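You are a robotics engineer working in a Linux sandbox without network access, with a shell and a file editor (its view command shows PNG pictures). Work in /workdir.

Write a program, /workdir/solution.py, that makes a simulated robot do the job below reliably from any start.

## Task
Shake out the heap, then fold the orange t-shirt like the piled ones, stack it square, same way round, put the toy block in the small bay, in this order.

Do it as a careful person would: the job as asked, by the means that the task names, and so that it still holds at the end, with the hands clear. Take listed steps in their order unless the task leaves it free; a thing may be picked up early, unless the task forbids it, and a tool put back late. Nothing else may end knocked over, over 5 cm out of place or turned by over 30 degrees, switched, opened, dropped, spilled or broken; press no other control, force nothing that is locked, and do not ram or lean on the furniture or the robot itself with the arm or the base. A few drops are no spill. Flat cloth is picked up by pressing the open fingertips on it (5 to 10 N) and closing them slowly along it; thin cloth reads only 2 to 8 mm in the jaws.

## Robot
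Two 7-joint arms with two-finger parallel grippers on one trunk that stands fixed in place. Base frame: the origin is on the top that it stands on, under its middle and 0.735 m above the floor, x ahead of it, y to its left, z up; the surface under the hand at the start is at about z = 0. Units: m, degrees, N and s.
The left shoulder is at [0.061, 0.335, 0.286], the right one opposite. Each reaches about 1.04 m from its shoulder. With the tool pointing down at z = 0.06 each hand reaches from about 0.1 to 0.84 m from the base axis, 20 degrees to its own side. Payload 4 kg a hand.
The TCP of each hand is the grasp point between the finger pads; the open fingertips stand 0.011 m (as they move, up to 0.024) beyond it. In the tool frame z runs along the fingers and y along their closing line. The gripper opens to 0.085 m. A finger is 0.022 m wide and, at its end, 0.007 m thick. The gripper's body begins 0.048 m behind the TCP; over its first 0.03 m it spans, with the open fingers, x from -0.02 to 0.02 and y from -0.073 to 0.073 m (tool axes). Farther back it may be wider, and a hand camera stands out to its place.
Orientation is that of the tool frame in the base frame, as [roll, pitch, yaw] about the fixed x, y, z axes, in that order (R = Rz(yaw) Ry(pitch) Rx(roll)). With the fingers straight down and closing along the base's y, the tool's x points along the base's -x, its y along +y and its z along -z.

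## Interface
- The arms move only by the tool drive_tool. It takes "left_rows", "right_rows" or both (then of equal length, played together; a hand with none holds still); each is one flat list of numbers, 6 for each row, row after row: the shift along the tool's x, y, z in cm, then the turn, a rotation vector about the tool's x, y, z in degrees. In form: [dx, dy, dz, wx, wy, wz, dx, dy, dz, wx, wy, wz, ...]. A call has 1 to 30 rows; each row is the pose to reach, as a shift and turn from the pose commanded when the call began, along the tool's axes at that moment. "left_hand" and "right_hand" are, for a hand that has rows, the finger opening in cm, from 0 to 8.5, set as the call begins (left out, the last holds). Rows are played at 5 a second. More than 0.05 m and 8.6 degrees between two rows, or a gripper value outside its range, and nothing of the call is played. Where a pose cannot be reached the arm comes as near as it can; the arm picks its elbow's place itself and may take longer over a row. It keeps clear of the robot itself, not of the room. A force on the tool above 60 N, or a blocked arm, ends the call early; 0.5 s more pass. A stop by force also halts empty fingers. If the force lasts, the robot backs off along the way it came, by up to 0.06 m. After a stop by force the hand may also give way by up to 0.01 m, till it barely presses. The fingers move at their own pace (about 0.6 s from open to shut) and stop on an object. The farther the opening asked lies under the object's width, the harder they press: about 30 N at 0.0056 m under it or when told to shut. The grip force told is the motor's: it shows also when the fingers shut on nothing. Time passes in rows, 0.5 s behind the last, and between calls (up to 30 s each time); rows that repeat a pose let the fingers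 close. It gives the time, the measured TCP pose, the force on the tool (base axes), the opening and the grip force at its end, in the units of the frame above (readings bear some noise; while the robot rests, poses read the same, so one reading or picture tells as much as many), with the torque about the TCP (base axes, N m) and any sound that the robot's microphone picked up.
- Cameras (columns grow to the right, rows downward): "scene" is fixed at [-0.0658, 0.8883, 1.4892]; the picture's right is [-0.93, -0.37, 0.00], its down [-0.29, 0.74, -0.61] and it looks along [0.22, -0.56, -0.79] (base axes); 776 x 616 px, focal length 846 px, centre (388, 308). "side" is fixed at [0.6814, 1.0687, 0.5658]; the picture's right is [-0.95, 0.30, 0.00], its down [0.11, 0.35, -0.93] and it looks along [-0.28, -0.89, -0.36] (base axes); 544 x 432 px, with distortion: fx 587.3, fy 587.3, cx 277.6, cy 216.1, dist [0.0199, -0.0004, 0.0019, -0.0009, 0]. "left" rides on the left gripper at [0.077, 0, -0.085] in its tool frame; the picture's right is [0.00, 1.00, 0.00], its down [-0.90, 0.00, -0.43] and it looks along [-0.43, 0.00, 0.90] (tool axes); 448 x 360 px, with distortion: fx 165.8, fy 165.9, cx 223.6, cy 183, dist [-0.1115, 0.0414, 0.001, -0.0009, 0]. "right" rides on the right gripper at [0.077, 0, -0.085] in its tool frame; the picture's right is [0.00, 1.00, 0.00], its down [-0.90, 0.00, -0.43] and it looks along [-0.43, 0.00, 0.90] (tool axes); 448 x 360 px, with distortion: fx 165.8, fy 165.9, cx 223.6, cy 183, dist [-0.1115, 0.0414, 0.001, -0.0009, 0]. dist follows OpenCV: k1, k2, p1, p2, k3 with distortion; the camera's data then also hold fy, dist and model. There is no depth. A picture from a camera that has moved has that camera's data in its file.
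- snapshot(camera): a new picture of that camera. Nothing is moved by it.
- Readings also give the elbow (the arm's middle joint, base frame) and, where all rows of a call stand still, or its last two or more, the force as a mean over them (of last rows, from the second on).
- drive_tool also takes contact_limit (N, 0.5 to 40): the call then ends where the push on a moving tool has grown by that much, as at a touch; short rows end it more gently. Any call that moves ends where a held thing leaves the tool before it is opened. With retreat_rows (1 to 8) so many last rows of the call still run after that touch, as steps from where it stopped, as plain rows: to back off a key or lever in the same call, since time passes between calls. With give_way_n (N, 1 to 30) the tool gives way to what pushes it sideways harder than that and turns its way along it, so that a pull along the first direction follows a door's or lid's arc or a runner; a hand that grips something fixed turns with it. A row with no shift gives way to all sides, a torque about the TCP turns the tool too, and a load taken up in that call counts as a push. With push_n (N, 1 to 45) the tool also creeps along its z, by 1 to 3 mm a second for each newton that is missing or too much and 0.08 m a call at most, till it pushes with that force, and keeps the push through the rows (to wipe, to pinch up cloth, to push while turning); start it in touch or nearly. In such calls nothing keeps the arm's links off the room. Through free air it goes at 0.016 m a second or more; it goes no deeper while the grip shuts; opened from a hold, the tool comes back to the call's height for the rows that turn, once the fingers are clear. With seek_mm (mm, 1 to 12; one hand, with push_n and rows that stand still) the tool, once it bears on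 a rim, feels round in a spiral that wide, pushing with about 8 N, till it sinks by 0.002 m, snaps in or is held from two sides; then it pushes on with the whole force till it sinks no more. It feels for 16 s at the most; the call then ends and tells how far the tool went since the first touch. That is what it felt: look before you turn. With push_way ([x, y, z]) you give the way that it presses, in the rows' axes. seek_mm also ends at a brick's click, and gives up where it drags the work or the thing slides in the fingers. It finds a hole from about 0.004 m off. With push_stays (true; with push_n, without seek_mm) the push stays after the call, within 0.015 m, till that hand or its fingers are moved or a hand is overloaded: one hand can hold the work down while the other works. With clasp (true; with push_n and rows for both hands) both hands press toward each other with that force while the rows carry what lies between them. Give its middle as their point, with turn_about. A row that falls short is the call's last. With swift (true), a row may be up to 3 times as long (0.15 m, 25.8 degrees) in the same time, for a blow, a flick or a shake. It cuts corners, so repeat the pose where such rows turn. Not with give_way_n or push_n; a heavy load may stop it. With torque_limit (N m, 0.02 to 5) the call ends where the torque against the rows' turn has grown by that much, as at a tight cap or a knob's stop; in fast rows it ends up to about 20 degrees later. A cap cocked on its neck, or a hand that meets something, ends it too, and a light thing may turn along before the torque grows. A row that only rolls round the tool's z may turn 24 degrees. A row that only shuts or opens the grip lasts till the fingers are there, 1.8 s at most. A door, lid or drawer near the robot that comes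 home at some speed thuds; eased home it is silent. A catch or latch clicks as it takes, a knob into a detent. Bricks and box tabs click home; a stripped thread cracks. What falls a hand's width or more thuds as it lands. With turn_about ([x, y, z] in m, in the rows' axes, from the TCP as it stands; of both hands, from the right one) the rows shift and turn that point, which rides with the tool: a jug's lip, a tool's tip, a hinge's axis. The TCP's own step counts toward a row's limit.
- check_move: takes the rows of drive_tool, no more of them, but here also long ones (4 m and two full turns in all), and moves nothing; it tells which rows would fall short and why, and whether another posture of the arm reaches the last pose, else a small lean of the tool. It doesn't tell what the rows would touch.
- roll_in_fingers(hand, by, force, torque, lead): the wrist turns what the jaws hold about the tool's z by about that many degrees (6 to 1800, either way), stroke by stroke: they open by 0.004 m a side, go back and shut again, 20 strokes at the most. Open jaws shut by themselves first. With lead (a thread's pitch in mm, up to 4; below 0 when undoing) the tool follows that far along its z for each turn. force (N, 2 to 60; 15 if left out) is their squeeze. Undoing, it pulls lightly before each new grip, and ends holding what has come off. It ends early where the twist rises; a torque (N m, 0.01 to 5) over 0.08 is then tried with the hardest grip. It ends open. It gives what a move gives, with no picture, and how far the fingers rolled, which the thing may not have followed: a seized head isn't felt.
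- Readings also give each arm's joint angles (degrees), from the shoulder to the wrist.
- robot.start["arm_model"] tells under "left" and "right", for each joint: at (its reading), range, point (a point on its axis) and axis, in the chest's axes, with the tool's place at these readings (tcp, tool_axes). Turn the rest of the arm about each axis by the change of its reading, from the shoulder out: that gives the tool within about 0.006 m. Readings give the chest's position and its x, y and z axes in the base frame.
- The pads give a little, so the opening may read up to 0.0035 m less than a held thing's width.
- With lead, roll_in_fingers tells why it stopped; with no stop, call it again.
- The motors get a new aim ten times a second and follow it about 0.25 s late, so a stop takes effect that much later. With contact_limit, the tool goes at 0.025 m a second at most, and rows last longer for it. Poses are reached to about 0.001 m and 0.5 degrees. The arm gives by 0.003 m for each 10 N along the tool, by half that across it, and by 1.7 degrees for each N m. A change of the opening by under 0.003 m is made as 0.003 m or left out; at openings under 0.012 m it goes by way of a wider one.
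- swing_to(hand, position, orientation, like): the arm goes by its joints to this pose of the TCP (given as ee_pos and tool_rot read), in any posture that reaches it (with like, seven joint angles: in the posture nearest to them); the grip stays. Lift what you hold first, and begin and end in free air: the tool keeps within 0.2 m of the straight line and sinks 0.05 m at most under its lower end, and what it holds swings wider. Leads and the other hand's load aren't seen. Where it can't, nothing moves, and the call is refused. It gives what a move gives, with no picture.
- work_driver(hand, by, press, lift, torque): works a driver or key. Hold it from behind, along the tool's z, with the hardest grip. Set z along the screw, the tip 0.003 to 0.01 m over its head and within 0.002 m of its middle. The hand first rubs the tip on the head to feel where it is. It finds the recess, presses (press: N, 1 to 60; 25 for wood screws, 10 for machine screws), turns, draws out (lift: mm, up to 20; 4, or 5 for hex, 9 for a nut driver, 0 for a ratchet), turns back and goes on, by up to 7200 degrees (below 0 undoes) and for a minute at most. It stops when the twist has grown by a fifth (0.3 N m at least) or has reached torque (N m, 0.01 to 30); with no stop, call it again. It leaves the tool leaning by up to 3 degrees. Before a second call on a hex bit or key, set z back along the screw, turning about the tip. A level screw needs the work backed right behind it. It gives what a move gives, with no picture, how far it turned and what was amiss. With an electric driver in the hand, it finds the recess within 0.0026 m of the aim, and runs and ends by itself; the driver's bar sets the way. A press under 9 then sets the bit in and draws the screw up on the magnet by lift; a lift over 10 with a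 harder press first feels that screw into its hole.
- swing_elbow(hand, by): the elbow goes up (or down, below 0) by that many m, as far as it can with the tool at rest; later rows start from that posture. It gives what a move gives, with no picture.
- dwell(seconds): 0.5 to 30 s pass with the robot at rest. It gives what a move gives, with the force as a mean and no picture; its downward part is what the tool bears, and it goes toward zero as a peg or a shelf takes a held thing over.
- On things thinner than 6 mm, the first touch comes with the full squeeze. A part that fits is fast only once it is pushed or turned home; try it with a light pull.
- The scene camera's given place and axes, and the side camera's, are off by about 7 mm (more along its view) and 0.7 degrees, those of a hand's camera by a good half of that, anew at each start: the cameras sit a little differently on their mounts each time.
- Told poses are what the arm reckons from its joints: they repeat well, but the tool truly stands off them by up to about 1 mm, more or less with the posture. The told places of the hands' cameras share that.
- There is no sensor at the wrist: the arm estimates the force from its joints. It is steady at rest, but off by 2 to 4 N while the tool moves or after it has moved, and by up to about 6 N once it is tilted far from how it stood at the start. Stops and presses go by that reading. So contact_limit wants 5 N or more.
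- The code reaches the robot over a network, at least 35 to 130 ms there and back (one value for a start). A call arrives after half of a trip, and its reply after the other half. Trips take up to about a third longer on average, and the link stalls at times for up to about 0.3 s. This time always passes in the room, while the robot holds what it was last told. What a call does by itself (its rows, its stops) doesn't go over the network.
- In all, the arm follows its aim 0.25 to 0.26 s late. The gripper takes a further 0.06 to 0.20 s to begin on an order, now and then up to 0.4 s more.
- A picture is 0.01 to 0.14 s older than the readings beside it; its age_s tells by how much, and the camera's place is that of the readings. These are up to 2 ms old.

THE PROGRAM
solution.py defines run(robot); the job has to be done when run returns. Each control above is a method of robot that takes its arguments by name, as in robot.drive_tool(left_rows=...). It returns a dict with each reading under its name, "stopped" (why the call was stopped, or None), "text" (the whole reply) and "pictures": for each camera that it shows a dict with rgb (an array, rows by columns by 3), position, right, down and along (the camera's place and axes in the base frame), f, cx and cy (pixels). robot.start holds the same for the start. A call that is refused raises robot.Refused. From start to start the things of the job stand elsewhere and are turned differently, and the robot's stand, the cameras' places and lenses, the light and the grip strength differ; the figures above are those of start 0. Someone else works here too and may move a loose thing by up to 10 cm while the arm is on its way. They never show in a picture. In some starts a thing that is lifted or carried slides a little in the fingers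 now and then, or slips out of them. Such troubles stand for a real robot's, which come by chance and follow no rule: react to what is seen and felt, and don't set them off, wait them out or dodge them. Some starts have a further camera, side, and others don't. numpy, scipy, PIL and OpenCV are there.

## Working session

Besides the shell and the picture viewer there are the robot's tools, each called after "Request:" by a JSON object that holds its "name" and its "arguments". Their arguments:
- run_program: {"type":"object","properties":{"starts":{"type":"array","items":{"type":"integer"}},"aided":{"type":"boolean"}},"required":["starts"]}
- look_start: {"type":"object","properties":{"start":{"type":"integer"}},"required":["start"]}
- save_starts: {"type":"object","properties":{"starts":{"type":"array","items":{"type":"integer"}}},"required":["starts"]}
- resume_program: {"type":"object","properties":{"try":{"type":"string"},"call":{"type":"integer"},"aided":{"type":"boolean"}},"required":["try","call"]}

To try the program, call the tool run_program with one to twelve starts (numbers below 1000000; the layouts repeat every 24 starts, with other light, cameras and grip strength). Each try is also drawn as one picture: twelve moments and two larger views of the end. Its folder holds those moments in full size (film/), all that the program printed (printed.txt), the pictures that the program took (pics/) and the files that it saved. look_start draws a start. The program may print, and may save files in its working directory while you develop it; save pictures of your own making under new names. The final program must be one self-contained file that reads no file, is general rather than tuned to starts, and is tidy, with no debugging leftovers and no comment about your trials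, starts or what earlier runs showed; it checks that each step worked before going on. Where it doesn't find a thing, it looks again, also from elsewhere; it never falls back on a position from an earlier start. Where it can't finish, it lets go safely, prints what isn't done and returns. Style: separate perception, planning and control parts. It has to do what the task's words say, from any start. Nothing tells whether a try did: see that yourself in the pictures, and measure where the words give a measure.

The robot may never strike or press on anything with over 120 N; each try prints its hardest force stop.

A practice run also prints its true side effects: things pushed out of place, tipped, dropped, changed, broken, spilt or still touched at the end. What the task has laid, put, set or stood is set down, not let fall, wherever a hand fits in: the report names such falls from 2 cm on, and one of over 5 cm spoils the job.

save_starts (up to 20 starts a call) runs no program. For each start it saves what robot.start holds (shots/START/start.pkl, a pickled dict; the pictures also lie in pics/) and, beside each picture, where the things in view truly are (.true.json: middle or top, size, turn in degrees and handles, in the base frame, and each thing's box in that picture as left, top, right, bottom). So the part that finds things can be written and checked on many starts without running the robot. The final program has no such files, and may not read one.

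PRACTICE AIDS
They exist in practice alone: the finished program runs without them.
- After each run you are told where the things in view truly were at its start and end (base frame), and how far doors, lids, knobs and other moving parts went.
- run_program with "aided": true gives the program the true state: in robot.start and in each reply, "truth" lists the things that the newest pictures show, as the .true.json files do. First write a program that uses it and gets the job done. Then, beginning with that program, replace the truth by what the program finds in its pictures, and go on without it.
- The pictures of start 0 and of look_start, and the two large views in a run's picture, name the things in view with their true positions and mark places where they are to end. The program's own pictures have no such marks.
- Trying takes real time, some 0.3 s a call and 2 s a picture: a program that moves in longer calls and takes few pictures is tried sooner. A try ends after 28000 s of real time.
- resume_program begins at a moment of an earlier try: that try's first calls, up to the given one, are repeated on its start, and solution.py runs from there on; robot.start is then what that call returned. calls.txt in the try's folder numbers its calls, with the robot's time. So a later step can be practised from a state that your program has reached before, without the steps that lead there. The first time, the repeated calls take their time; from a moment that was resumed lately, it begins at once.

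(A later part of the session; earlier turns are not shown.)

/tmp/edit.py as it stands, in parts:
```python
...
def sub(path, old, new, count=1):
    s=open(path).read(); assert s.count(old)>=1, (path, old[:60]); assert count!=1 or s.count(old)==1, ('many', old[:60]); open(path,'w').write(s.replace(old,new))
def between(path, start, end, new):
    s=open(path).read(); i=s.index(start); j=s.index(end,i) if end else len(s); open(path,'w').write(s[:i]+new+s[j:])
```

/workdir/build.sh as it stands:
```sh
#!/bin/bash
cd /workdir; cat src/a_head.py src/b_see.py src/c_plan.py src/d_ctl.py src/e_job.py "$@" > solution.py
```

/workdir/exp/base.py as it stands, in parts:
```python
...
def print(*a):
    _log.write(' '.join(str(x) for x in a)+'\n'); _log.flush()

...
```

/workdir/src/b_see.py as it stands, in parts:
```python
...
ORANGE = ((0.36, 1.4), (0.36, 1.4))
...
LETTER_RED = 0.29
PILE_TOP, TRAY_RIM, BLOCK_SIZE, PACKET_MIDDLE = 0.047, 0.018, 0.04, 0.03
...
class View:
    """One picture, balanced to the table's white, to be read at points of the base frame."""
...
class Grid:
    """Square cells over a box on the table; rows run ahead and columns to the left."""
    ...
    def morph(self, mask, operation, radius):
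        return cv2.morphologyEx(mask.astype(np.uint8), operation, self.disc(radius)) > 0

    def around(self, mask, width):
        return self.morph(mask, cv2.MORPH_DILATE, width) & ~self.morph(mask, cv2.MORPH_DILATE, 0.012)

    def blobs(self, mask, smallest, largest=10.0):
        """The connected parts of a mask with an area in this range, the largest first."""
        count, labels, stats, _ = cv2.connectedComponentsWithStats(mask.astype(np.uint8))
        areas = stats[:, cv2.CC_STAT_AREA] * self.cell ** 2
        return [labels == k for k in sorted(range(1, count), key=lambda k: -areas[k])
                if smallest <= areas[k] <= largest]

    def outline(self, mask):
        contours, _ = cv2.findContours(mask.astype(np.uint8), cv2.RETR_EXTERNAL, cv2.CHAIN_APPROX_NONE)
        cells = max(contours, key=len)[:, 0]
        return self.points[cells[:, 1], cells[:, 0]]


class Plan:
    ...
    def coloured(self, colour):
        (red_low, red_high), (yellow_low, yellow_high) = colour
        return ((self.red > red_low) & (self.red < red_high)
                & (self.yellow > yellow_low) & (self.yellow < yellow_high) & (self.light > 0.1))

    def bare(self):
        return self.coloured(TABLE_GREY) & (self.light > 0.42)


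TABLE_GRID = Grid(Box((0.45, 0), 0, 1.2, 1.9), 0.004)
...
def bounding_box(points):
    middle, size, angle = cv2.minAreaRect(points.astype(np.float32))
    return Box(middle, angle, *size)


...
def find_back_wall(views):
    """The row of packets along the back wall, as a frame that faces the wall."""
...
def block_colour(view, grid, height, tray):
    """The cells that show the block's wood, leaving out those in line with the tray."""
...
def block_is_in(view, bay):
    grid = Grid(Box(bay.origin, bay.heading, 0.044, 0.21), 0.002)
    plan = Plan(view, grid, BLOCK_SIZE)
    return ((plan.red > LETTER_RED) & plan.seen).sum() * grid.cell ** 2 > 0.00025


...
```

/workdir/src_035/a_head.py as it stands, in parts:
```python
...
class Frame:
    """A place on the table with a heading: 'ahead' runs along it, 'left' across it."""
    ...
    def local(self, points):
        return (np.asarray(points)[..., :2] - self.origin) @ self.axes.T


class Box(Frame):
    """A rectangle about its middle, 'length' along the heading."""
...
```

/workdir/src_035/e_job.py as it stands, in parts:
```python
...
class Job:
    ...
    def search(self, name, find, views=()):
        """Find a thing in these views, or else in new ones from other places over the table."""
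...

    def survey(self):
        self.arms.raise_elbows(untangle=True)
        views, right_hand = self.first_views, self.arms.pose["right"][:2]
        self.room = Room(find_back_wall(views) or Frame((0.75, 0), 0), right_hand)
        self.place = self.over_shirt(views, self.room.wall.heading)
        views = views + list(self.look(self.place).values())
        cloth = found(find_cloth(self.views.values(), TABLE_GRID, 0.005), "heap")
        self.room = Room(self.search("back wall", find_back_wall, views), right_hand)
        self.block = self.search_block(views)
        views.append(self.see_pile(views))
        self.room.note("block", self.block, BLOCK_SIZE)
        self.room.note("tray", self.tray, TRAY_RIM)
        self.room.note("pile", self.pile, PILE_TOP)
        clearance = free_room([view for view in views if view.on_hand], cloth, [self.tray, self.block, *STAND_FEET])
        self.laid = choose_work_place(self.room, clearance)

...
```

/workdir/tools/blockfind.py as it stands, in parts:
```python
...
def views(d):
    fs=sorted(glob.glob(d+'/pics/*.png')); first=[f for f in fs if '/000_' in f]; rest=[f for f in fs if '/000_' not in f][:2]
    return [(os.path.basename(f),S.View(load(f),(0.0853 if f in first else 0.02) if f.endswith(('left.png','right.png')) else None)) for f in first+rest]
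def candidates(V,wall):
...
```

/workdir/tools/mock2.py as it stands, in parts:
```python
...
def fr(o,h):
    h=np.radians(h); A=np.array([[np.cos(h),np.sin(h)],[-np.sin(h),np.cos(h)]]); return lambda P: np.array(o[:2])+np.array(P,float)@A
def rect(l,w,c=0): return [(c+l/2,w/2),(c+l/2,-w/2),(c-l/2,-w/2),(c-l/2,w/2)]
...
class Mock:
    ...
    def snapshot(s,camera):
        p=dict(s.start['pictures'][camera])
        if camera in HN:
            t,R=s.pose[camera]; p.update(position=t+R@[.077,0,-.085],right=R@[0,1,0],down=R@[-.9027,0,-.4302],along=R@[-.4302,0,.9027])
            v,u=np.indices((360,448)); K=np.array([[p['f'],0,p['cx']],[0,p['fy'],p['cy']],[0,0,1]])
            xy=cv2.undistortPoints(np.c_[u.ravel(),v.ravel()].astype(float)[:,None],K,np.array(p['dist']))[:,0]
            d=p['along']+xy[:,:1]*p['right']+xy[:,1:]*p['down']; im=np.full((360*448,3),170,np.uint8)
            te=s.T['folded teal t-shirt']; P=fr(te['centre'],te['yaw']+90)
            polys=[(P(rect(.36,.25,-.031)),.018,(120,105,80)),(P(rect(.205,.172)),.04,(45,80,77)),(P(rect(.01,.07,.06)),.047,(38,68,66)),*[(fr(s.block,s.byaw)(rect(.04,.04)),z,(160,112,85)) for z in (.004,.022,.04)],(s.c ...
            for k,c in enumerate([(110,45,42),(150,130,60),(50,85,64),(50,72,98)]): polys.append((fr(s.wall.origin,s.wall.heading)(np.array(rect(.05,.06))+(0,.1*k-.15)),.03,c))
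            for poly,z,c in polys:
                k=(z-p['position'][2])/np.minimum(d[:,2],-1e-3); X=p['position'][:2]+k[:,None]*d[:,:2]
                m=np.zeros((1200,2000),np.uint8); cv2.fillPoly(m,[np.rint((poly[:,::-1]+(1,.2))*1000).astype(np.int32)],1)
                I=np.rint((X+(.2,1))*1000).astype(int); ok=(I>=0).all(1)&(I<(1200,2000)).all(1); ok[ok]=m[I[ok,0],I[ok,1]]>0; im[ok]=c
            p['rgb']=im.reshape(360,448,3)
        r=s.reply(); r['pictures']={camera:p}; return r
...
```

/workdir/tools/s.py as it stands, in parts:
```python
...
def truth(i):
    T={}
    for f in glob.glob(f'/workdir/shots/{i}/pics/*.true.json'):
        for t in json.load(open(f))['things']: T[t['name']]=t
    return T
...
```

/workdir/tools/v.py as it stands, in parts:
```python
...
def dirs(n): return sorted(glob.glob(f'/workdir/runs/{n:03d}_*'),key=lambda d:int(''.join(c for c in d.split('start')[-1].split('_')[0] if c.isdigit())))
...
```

```bash
cd /workdir && cat > /tmp/e37.py <<'EOF'
exec(open('/tmp/edit.py').read())
B = 'src/b_see.py'
between(B, 'def find_block(', 'def block_is_in(', '''def block_outline(view, near, tray):
    """The block's square, from what is wood both at the height of its top and at its foot, if it has that size."""
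    grid = Grid(Box(near, 0, 0.14, 0.14), 0.001)
    (_, top), (low, foot) = (block_colour(view, grid, height, tray) for height in (BLOCK_SIZE, 0.004))
    mask = grid.morph(top & (foot | ~low.seen), cv2.MORPH_CLOSE, 0.003)
    boxes = (bounding_box(grid.outline(blob)) for blob in grid.blobs(grid.morph(mask, cv2.MORPH_OPEN, 0.003), 0.0005))
    return next((box for box in boxes if max(abs(box.length - BLOCK_SIZE), abs(box.width - BLOCK_SIZE)) < 0.016), None)


def find_block(views, wall, tray):
    """The toy block, plain wood with a red letter on the bare table, from the view that sees it most steeply."""
    sightings = []
    for view in views:
        plan, mask = block_colour(view, TABLE_GRID, BLOCK_SIZE, tray)
        for blob in TABLE_GRID.blobs(TABLE_GRID.morph(mask, cv2.MORPH_OPEN, 0.008), 0.0009, 0.005):
            middle, rim = TABLE_GRID.points[blob].mean(0), TABLE_GRID.around(blob, 0.03)
            wood, letter = np.percentile(plan.red[blob], (10, 90))
            alone = plan.bare()[rim].mean() > (0.4 if tray else 0.55) and plan.coloured(ORANGE)[rim].mean() < 0.15
            if wood < LETTER_RED < letter and alone and wall.local(middle)[0] < -0.08:
                sightings.append((np.linalg.norm(view.position[:2] - middle) / view.position[2], view, middle))
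    boxes = (block_outline(view, middle, tray) for _, view, middle in sorted(sightings, key=lambda item: item[0]))
    return next(filter(None, boxes), None)


''')
EOF
python /tmp/e37.py; cat > /tmp/bstat2.py <<'EOF'
import sys,re; sys.path.insert(0,'/workdir')
from tools.blockfind import *
from multiprocessing import Pool
def raw(view,near):
    grid = S.Grid(S.Box(near, 0, 0.14, 0.14), 0.001)
    (_, top), (low, foot) = (S.block_colour(view, grid, height, None) for height in (S.BLOCK_SIZE, 0.004))
    mask = grid.morph(top & (foot | ~low.seen), cv2.MORPH_CLOSE, 0.003); b=grid.blobs(grid.morph(mask, cv2.MORPH_OPEN, 0.003), 0.0005)
    if not b: return 0,0
    b=S.bounding_box(grid.outline(b[0])); return sorted((b.length,b.width))
def one(d):
    try:
        n=int(d.split('start')[-1]); T=truth(n%24); b=np.array(T['toy block']['centre'][:2]); V=views(d)
        if len(V)<5: return None
        wall=S.find_back_wall([v for _,v in V]); C=candidates(V,wall); f=S.find_block([v for _,v in V],wall,None); D=dict(V)
        return d,[(np.linalg.norm(c[1]-b),c[-1],*raw(D[c[0]],c[1])) for c in C if c[4]<0.29 and c[5]>0.55 and c[6]<0.15], None if f is None else np.linalg.norm(f.origin-b)
    except Exception as e: print(d,e); return None
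D=[d for r in range(18,36) for d in dirs(r)]
with Pool(2) as p: R=[r for r in p.map(one,D) if r]
A=np.array([c for r in R for c in r[1]]); real=A[:,0]<0.07
for nm,M in (('real steep',A[real&(A[:,1]<0.8)]),('real slant',A[real&(A[:,1]>=0.8)])):
    print(nm,len(M),np.percentile(M[:,2],(0,1,5,50,95,100)).round(3),np.percentile(M[:,3],(0,5,50,95,99,100)).round(3))
print('false',A[~real].round(3).tolist())
print(len(R),[(r[0][-14:],None if r[2] is None else round(r[2],3)) for r in R if r[2] is None or r[2]>0.02])
sz=[]
for r in range(22,35):
  for d in dirs(r):
    if os.path.exists(d+'/log.txt'): sz+=[sorted(map(float,m)) for m in re.findall(r'= stays .*-> \[.*?\] \S+ (\S+) x (\S+) true',open(d+'/log.txt').read())]
sz=np.array(sz); print('close looks',len(sz),np.percentile(sz[:,0],(0,1,5,50)),np.percentile(sz[:,1],(50,95,99,100)))
EOF
python /tmp/bstat2.py
```

```text
real steep 409 [0.    0.02  0.03  0.035 0.039 0.04 ] [0.    0.034 0.038 0.041 0.042 0.048]
real slant 307 [0.    0.    0.    0.037 0.039 0.045] [0.    0.    0.039 0.042 0.045 0.055]
false [[0.219, 0.707, 0.0, 0.0], [0.434, 1.261, 0.018, 0.089], [0.185, 0.7, 0.0, 0.0], [0.214, 0.643, 0.013, 0.107], [0.165, 0.835, 0.0, 0.0], [0.165, 0.841, 0.0, 0.0], [0.177, 0.603, 0.039, 0.041], [0.196, 0.646, 0.012, 0.093], [0.228, 0.704, 0.013, 0.056], [0.209, 0.595, 0.025, 0.087], [0.223, 0.62, 0.011, 0.13], [0.511, 1.348, 0.012, 0.133], [0.199, 0.554, 0.021, 0.053], [0.226, 0.689, 0.017, 0.056], [0.187, 0.676, 0.0, 0.0], [0.128, 3.173, 0.0, 0.0], [0.192, 0.583, 0.026, 0.048], [0.358, 1.291, 0.013, 0.059], [0.325, 0.635, 0.032, 0.085], [0.176, 0.621, 0.037, 0.053], [0.194, 0.613, 0.022, 0.055], [0.215, 0.554, 0.043, 0.1], [0.204, 0.654, 0.0, 0.0], [0.229, 0.676, 0.0, 0.0], [0.23, 0.715, 0.0, 0.0], [0.183, 0.721, 0.0, 0.0],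 [0.211, 0.646, 0.009, 0.115], [0.213, 0.596, 0.025, 0.086], [0.177, 0.703, 0.0, 0.0], [0.213, 0.693, 0.0, 0.0], [0.481, 1.143, 0.042, 0.12]]
192 [('/031_start4975', np.float64(0.021))]
close looks 200 [0.022   0.02895 0.032   0.038  ] [0.04  0.041 0.041 0.041]
```

```bash
cd /workdir && cat > /tmp/e38.py <<'EOF'
exec(open('/tmp/edit.py').read())
B = 'src/b_see.py'
sub(B, '''if max(abs(box.length - BLOCK_SIZE), abs(box.width - BLOCK_SIZE)) < 0.016), None)''', '''if all(0.5 < side / BLOCK_SIZE < 1.25 for side in (box.length, box.width))), None)''')
EOF
python /tmp/e38.py; awk 'length>120 {print FILENAME": "FNR": "length}' src/*.py; python /tmp/bstat2.py | tail -2; ./build.sh exp/dbg.py exp/vary0.py && python -m tools.mock2 7 10 2>&1 | tail; grep -n "^s5\|^block\|^s6\|?\|stays" /tmp/mock_start7/log.txt | tail -32 | cut -c1-220; grep -A3 "^s5 strain" /tmp/mock_start7/log.txt | cut -c1-250;  grep -n "^ *l \[" /tmp/mock_start7/log.txt | tail -3
```

```text
192 [('/031_start4975', np.float64(0.021))]
close looks 200 [0.022   0.02895 0.032   0.038  ] [0.04  0.041 0.041 0.041]
Stopped at putting the block in the small bay: it does not look right. Not done: putting the block in the small bay
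7 ['laid [0.542 0.18 ] 30.0 pile true [ 0.563 -0.292] 50.0 '] heap:1 side:9 side:9 half:2 [] t=528 38s
The shirt is folded and stacked, and the block is in the small bay.
10 ['laid [0.592 0.095] -24.0 pile true [ 0.38  -0.205] 3.0 '] side:14 s6:2 [] t=185 26s
942:block strain 0 choices 4 clear 4
966:= stays True [0.037 0.137] 64.7 0.035 x 0.036 -> [0.037 0.137] 64.7 0.035 x 0.036 true [0.02, 0.149, 0.02] -25.0
967:block strain 0 choices 2 clear 2
992:block strain 0 choices 4 clear 4
1016:= stays True [0.037 0.137] 64.7 0.035 x 0.036 -> [0.037 0.137] 64.7 0.035 x 0.036 true [0.02, 0.149, 0.02] -25.0
1017:block strain 0 choices 2 clear 2
1018:     ? 9:r.fixed 0.009 | 10*:r.fixed 0.009
1075:s6 strain 0 choices 4 clear 4
1096:block strain 0 choices 4 clear 4
1115:block strain 0 choices 4 clear 4
1131:= stays False [ 0.455 -0.421] -130.1 -> [0.037 0.137] 64.7 0.035 x 0.036 true [0.02, 0.149, 0.02] -25.0
1134:block strain 0 choices 4 clear 4
1173:block strain 0 choices 4 clear 4
1197:= stays True [0.037 0.137] 64.7 0.035 x 0.036 -> [0.037 0.137] 64.7 0.035 x 0.036 true [0.02, 0.149, 0.02] -25.0
1198:block strain 0 choices 2 clear 2
1223:block strain 0 choices 4 clear 4
1247:= stays True [0.037 0.137] 64.7 0.035 x 0.036 -> [0.037 0.137] 64.7 0.035 x 0.036 true [0.02, 0.149, 0.02] -25.0
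1248:block strain 0 choices 2 clear 2
1249:     ? 9:r.fixed 0.009 | 10*:r.fixed 0.009
1306:s6 strain 0 choices 4 clear 4
1327:block strain 0 choices 4 clear 4
1346:block strain 0 choices 4 clear 4
1362:= stays False [ 0.455 -0.421] -130.1 -> [0.037 0.137] 64.7 0.035 x 0.036 true [0.02, 0.149, 0.02] -25.0
1365:block strain 0 choices 4 clear 4
1404:block strain 0 choices 4 clear 4
1428:= stays True [0.037 0.137] 64.7 0.035 x 0.036 -> [0.037 0.137] 64.7 0.035 x 0.036 true [0.02, 0.149, 0.02] -25.0
1429:block strain 0 choices 2 clear 2
1454:block strain 0 choices 4 clear 4
1478:= stays True [0.037 0.137] 64.7 0.035 x 0.036 -> [0.037 0.137] 64.7 0.035 x 0.036 true [0.02, 0.149, 0.02] -25.0
1479:block strain 0 choices 2 clear 2
1480:     ? 9:r.fixed 0.009 | 10*:r.fixed 0.009
1537:s6 strain 0 choices 4 clear 4
s5 strain 0 choices 4 clear 4
     l 109:11,-28 98:9,-24 87:7,-19 77:5,-14 66:8,0 55:-1,9 44:-7,21 44:-7,21 44:-7,21 44:-7,21
     r -40:10,11 -40:10,11 -40:10,11 -40:10,11 -40:10,11 -40:10,11 -40:10,11 -40:6,8 -40:3,4 -40:0,0
     elbows_up True 
1546:      l [0.131 0.154 0.285] [0.0, 0.0, 0.0] w 0.02 20 [ 0 30  0 80  0 80  0]
1550:      l [0.131 0.154 0.285] [0.0, 0.0, 0.0] w 0.02 20 [ 0 30  0 80  0 80  0]
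1554:      l [0.131 0.154 0.285] [0.0, 0.0, 0.0] w 0.02 20 [ 0 30  0 80  0 80  0]
```

```bash
cd /workdir && grep -n "= survey" /tmp/mock_start7/log.txt | cut -c1-300; n=$(grep -n "^block strain" /tmp/mock_start7/log.txt | head -1 | cut -d: -f1); sed -n "$n,+135p" /tmp/mock_start7/log.txt | grep -v "  off \|elbows_up" | cut -c1-200 | grep -v "swing_" | awk '{print}' | head -100
```

```text
53:= survey None cal [ 0.309 -3.175 -4.499] [-2.705  1.952 -2.722] wall [0.751 0.132] 44.9 side -0.121 block [0.037 0.137] 64.7 0.035 x 0.036 pile [ 0.565 -0.29 ] 49.9 0.204 x 0.172 tray [ 0.545 -0.314] -129.9 0.361 x 0.250 laid [0.542 0.18 ] 30.0 pile true [ 0.563 -0.292] 50.0 pile err [0.003 0.   
block strain 0 choices 4 clear 4
     l 44:-11,18 44:-14,14 44:-14,14 44:-14,14 44:-14,14 44:-14,14 44:-14,14 44:-14,14 44:-14,14
     r -40:0,0 -40:0,0 -8:0,0 23:0,0 55:0,0 87:0,0 119:9,5 151:5,9 182:0,10
   #111 drive_tool 4 {} t 138.4 real 0 None
      l [0.219 0.241 0.284] [0.0, 0.0, 0.0] w 0.025 20 [ 0 30  0 80  0 80  0]
      r [ 0.506 -0.24   0.324] [0.0, 0.0, 0.0] w 0.02 20 [ 0 30  0 80  0 80  0]
   #112 drive_tool 9 {'right_hand': 2.0} t 140.7 real 0 None
      l [0.219 0.241 0.284] [0.0, 0.0, 0.0] w 0.025 20 [ 0 30  0 80  0 80  0]
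      r [ 0.405 -0.142  0.283] [0.0, 0.0, 0.0] w 0.02 20 [ 0 30  0 80  0 80  0]
   #113 drive_tool 9 {'right_hand': 2.0} t 143.0 real 0 None
      l [0.219 0.241 0.284] [0.0, 0.0, 0.0] w 0.025 20 [ 0 30  0 80  0 80  0]
      r [ 0.304 -0.045  0.242] [0.0, 0.0, 0.0] w 0.02 20 [ 0 30  0 80  0 80  0]
   #114 drive_tool 9 {'right_hand': 2.0} t 145.3 real 0 None
      l [0.219 0.241 0.284] [0.0, 0.0, 0.0] w 0.025 20 [ 0 30  0 80  0 80  0]
      r [0.201 0.051 0.201] [0.0, 0.0, 0.0] w 0.02 20 [ 0 30  0 80  0 80  0]
   #115 drive_tool 8 {'right_hand': 2.0} t 147.4 real 0 None
      l [0.219 0.241 0.284] [0.0, 0.0, 0.0] w 0.025 20 [ 0 30  0 80  0 80  0]
      r [0.115 0.136 0.164] [0.0, 0.0, 0.0] w 0.02 20 [ 0 30  0 80  0 80  0]
      l [0.219 0.241 0.284] [0.0, 0.0, 0.0] w 0.025 20 [ 0 30  0 80  0 80  0]
      r [0.115 0.136 0.164] [0.0, 0.0, 0.0] w 0.02 20 [ 0 30  0 80  0 80  0]
      l [0.219 0.241 0.284] [0.0, 0.0, 0.0] w 0.025 20 [ 0 30  0 80  0 80  0]
      r [0.115 0.136 0.164] [0.0, 0.0, 0.0] w 0.02 20 [ 0 30  0 80  0 80  0]
   #118 snap block_right
block strain 0 choices 4 clear 4
     l 59:-14,25 74:-15,20 89:-14,14 104:-13,8 119:-3,6 134:-1,1
     r 144:4,17 106:4,21 68:-9,21 30:-9,16 -7:-5,6 -45:-6,6
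   #119 drive_tool 9 {'left_hand': 2.0, 'right_hand': 2.0} t 149.7 real 0 None
      l [0.246 0.209 0.303] [0.0, 0.0, 0.0] w 0.02 20 [ 0 30  0 80  0 80  0]
      r [0.204 0.089 0.214] [0.0, 0.0, 0.0] w 0.02 20 [ 0 30  0 80  0 80  0]
   #120 drive_tool 9 {'left_hand': 2.0, 'right_hand': 2.0} t 152.0 real 0 None
      l [0.272 0.183 0.321] [0.0, 0.0, 0.0] w 0.02 20 [ 0 30  0 80  0 80  0]
      r [0.301 0.046 0.261] [0.0, 0.0, 0.0] w 0.02 20 [ 0 30  0 80  0 80  0]
   #121 drive_tool 9 {'left_hand': 2.0, 'right_hand': 2.0} t 154.3 real 0 None
      l [0.296 0.157 0.338] [0.0, 0.0, 0.0] w 0.02 20 [ 0 30  0 80  0 80  0]
      r [0.392 0.007 0.308] [0.0, 0.0, 0.0] w 0.02 20 [ 0 30  0 80  0 80  0]
   #122 drive_tool 9 {'left_hand': 2.0, 'right_hand': 2.0} t 156.6 real 0 None
      l [0.32  0.131 0.354] [0.0, 0.0, 0.0] w 0.02 20 [ 0 30  0 80  0 80  0]
      r [ 0.483 -0.034  0.355] [0.0, 0.0, 0.0] w 0.02 20 [ 0 30  0 80  0 80  0]
   #123 snap block_scene
   #124 snap blockb_right
   #125 snap block_left
   #126 snap block_side
= stays True [0.037 0.137] 64.7 0.035 x 0.036 -> [0.037 0.137] 64.7 0.035 x 0.036 true [0.02, 0.149, 0.02] -25.0
block strain 0 choices 2 clear 2
     l 104:-4,11 74:-8,13 44:-14,14 44:-14,14 44:-14,14 44:-14,14 44:-14,14 44:-14,14
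     r -45:-6,6 -45:-6,6 -45:-6,6 -5:-11,8 34:-16,10 74:-22,12 114:-27,13 154:-33,15
   #127 drive_tool 8 {} t 158.7 real 0 None
      l [0.265 0.188 0.319] [0.0, 0.0, 0.0] w 0.02 20 [ 0 30  0 80  0 80  0]
      r [ 0.483 -0.034  0.355] [0.0, 0.0, 0.0] w 0.02 20 [ 0 30  0 80  0 80  0]
   #128 drive_tool 7 {} t 160.6 real 0 None
      l [0.219 0.241 0.284] [0.0, 0.0, 0.0] w 0.02 20 [ 0 30  0 80  0 80  0]
      r [ 0.483 -0.034  0.355] [0.0, 0.0, 0.0] w 0.02 20 [ 0 30  0 80  0 80  0]
   #129 drive_tool 10 {'right_hand': 7.5} t 163.1 real 0 None
      l [0.219 0.241 0.284] [0.0, 0.0, 0.0] w 0.02 20 [ 0 30  0 80  0 80  0]
      r [0.362 0.01  0.286] [0.0, 0.0, 0.0] w 0.075 20 [ 0 30  0 80  0 80  0]
   #130 drive_tool 10 {'right_hand': 7.5} t 165.6 real 0 None
      l [0.219 0.241 0.284] [0.0, 0.0, 0.0] w 0.02 20 [ 0 30  0 80  0 80  0]
      r [0.241 0.054 0.216] [0.0, 0.0, 0.0] w 0.075 20 [ 0 30  0 80  0 80  0]
   #131 drive_tool 10 {'right_hand': 7.5} t 168.1 real 0 None
      l [0.219 0.241 0.284] [0.0, 0.0, 0.0] w 0.02 20 [ 0 30  0 80  0 80  0]
      r [0.119 0.098 0.147] [0.0, 0.0, 0.0] w 0.075 20 [ 0 30  0 80  0 80  0]
   #132 snap blockc_right
block strain 0 choices 4 clear 4
     l 62:-14,24 80:-14,18 98:-14,11 116:-3,7 134:-1,1
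     r 114:-31,23 74:-19,21 34:-16,10 -5:-11,8 -45:-6,6
   #133 drive_tool 8 {'left_hand': 2.0, 'right_hand': 2.0} t 170.2 real 0 None
      l [0.246 0.208 0.304] [0.0, 0.0, 0.0] w 0.02 20 [ 0 30  0 80  0 80  0]
      r [0.214 0.06  0.201] [0.0, 0.0, 0.0] w 0.02 20 [ 0 30  0 80  0 80  0]
   #134 drive_tool 8 {'left_hand': 2.0, 'right_hand': 2.0} t 172.3 real 0 None
      l [0.272 0.183 0.321] [0.0, 0.0, 0.0] w 0.02 20 [ 0 30  0 80  0 80  0]
      r [0.301 0.03  0.25 ] [0.0, 0.0, 0.0] w 0.02 20 [ 0 30  0 80  0 80  0]
   #135 drive_tool 8 {'left_hand': 2.0, 'right_hand': 2.0} t 174.4 real 0 None
      l [0.296 0.155 0.339] [0.0, 0.0, 0.0] w 0.02 20 [ 0 30  0 80  0 80  0]
      r [ 0.399 -0.003  0.307] [0.0, 0.0, 0.0] w 0.02 20 [ 0 30  0 80  0 80  0]
   #136 drive_tool 7 {'left_hand': 2.0, 'right_hand': 2.0} t 176.3 real 0 None
      l [0.32  0.131 0.354] [0.0, 0.0, 0.0] w 0.02 20 [ 0 30  0 80  0 80  0]
      r [ 0.483 -0.034  0.355] [0.0, 0.0, 0.0] w 0.02 20 [ 0 30  0 80  0 80  0]
   #137 snap blockb_scene
   #138 snap blockd_right
   #139 snap blockb_left
   #140 snap blockb_side
= stays True [0.037 0.137] 64.7 0.035 x 0.036 -> [0.037 0.137] 64.7 0.035 x 0.036 true [0.02, 0.149, 0.02] -25.0
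block strain 0 choices 2 clear 2
     ? 9:r.fixed 0.009 | 10*:r.fixed 0.009
     l 104:-4,11 74:-8,13 44:-14,14 44:-14,14 44:-14,14 44:-14,14 44:-14,14 44:-14,14 44:-14,14 44:-14,14 44:-14,14* 44:-14,14 44:-14,14 44:-14,14 44:-14,14 44:-14,14 44:-14,14 44:-14,14 44:-14,14 44:
     r -45:-6,6 -45:-6,6 -45:-6,6 -5:-11,8 34:-16,10 74:-22,12 114:-27,13 154:-33,15 154:-33,15 154:-33,15 154:-33,15* 154:-33,15 154:-33,15 137:-23,17 119:-23,14 102:-24,17 84:-16,15 67:-12,15 49:-5,
   #141 drive_tool 8 {} t 178.4 real 0 None
      l [0.265 0.188 0.319] [0.0, 0.0, 0.0] w 0.02 20 [ 0 30  0 80  0 80  0]
      r [ 0.483 -0.034  0.355] [0.0, 0.0, 0.0] w 0.02 20 [ 0 30  0 80  0 80  0]
   #142 drive_tool 7 {} t 180.3 real 0 None
      l [0.219 0.241 0.284] [0.0, 0.0, 0.0] w 0.02 20 [ 0 30  0 80  0 80  0]
      r [ 0.483 -0.034  0.355] [0.0, 0.0, 0.0] w 0.02 20 [ 0 30  0 80  0 80  0]
   #143 drive_tool 8 {'right_hand': 7.5} t 182.4 real 0 None
      l [0.219 0.241 0.284] [0.0, 0.0, 0.0] w 0.02 20 [ 0 30  0 80  0 80  0]
      r [0.387 0.001 0.3  ] [0.0, 0.0, 0.0] w 0.075 20 [ 0 30  0 80  0 80  0]
   #144 drive_tool 8 {'right_hand': 7.5} t 184.5 real 0 None
      l [0.219 0.241 0.284] [0.0, 0.0, 0.0] w 0.02 20 [ 0 30  0 80  0 80  0]
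      r [0.289 0.036 0.242] [0.0, 0.0, 0.0] w 0.075 20 [ 0 30  0 80  0 80  0]
   #145 drive_tool 8 {'right_hand': 7.5} t 186.6 real 0 None
      l [0.219 0.241 0.284] [0.0, 0.0, 0.0] w 0.02 20 [ 0 30  0 80  0 80  0]
```

```bash
cd /workdir && python - <<'EOF'
s=open('tools/mock2.py').read()
s=s.replace("*[(fr(s.block,s.byaw)(rect(.04,.04)),z,(160,112,85)) for z in (.004,.022,.04)],","*[(fr(s.block,s.byaw)(rect(.04,.04)),z,(160,132,100)) for z in (.004,.022,.04)],(fr(s.block,s.byaw)(rect(.028,.028)),.04,(160,100,76)),")
open('tools/mock2.py','w').write(s)
EOF
cat > /tmp/bstat3.py <<'EOF'
import sys,re; sys.path.insert(0,'/workdir')
from tools.s import *
from multiprocessing import Pool
S=mod()
g={}; exec(compile(''.join(open(f'/workdir/src_035/{p}.py').read() for p in ('a_head','b_see')),'old','exec'),g)
def one(d):
    out=[]
    if not os.path.exists(d+'/log.txt'): return out
    txt=open(d+'/log.txt').read(); m=re.search(r'= survey.*cal \[(.*?)\] \[(.*?)\] wall \[(.*?)\] (\S+) .*tray \[(.*?)\] (\S+) (\S+) x (\S+)',txt)
    if not m: return out
    A=lambda x:np.array(x.split(),float); cal=dict(left=A(m[1])/1000,right=A(m[2])/1000); wall=S.Frame(A(m[3]),float(m[4])); tray=S.Box(A(m[5]),float(m[6]),float(m[7]),float(m[8]))
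    for f in sorted(glob.glob(d+'/block*_left.pkl')+glob.glob(d+'/block*_right.pkl')):
        h=f[:-4].split('_')[-1]; w=0.02 if os.path.basename(f).startswith(('block_','blockc_')) else 0.075; v=S.View(pk(f),w,cal[h])
        new,old=S.find_block([v],wall,tray),g['find_block']([v],wall,tray)
        out.append((f[-32:],new is None,old is None,0 if new is None or old is None else np.linalg.norm(new.origin-old.origin),None if old is None else (round(old.length,3),round(old.width,3))))
    return out
with Pool(2) as p: R=[x for r in p.map(one,[d for r in range(20,35) for d in dirs(r)]) for x in r]
print(len(R),'close looks; new misses',sum(r[1] for r in R),'old misses',sum(r[2] for r in R))
for r in R:
    if r[1]!=r[2] or r[3]>0.001: print(r)
EOF
python /tmp/bstat3.py; python -m tools.mock2 7 10 2>&1 | tail;  grep -n "stays\|^     ?" /tmp/mock_start7/log.txt | tail -8 | cut -c1-220
```

```text
216 close looks; new misses 20 old misses 20
The shirt is folded and stacked, and the block is in the small bay.
7 ['laid [0.542 0.18 ] 30.0 pile true [ 0.563 -0.292] 50.0 '] heap:1 side:9 side:9 half:2 [] t=185 28s
The shirt is folded and stacked, and the block is in the small bay.
10 ['laid [0.592 0.095] -24.0 pile true [ 0.38  -0.205] 3.0 '] side:14 s6:2 [] t=168 25s
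72:     ? 7:l.flip 0.010 | 8:l.flip 0.012 | 9*:l.flip 0.012 | 17:l.j2 0.008 | 19:l.j2 0.008 | 22:l.shelf 0.009
215:     ? 6:l.j7 0.010 | 7:l.j7 0.009 l.fixed 0.012 | 8*:l.j7 0.009 l.fixed 0.012 | 9:l.j7 0.009
450:     ? 8:r.pole 0.008
481:= stays True [0.015 0.152] 65.6 0.041 x 0.041 -> [0.021 0.146] 65.4 0.042 x 0.042 true [0.02, 0.149, 0.02] -25.0
495:= stays True [0.021 0.146] 65.4 0.042 x 0.042 -> [0.02  0.146] 65.6 0.042 x 0.041 true [0.02, 0.149, 0.02] -25.0
497:     ? 3:r.fixed 0.016 | 4*:r.fixed 0.016 | 5:r.fixed 0.008
554:= stays True [0.304 0.057] 29.9 -> [0.302 0.055] 64.7 0.041 x 0.041 true [0.02, 0.149, 0.02] -25.0
572:= stays True [0.302 0.055] 64.7 0.041 x 0.041 -> [0.3   0.057] 63.4 0.040 x 0.040 true [0.02, 0.149, 0.02] -25.0
```

```bash
cd /workdir && cat > /tmp/e39.py <<'EOF'
exec(open('/tmp/edit.py').read())
E = 'src/e_job.py'
sub(E, '''    def survey(self):
''', '''    def survey(self):
        """Look the table over. Until the back wall has been seen, the arms take it to stand close ahead of them."""
''')
sub(E, '''find_back_wall(views) or Frame((0.75, 0), 0), right_hand)''', '''find_back_wall(views) or Frame(right_hand + (0.33, 0), 0), right_hand)''')
EOF
python /tmp/e39.py; ./build.sh; python - <<'EOF'
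import ast,re
s=open('/workdir/solution.py').read(); t=ast.parse(s)
names=set(re.findall(r'\b[A-Za-z_]\w+\b',s))
print('used once:',[n for n in sorted(names) if len(re.findall(r'\b%s\b'%n,s))==1 and (n.isupper() or re.search(r'def %s\b'%n,s))])
print(len(s.split('\n')),'lines; longest',max(map(len,s.split('\n'))))
EOF
python -m tools.mock2 0 2>&1 | head -1; ./build.sh; cp -r src src_036
```

```text
used once: ['CC_STAT_AREA', 'CHAIN_APPROX_NONE', 'DIST_L2', 'MORPH_ELLIPSE', 'RETR_EXTERNAL', 'ZY', 'ZYZ']
1463 lines; longest 120
The shirt is folded and stacked, and the block is in the small bay.
```

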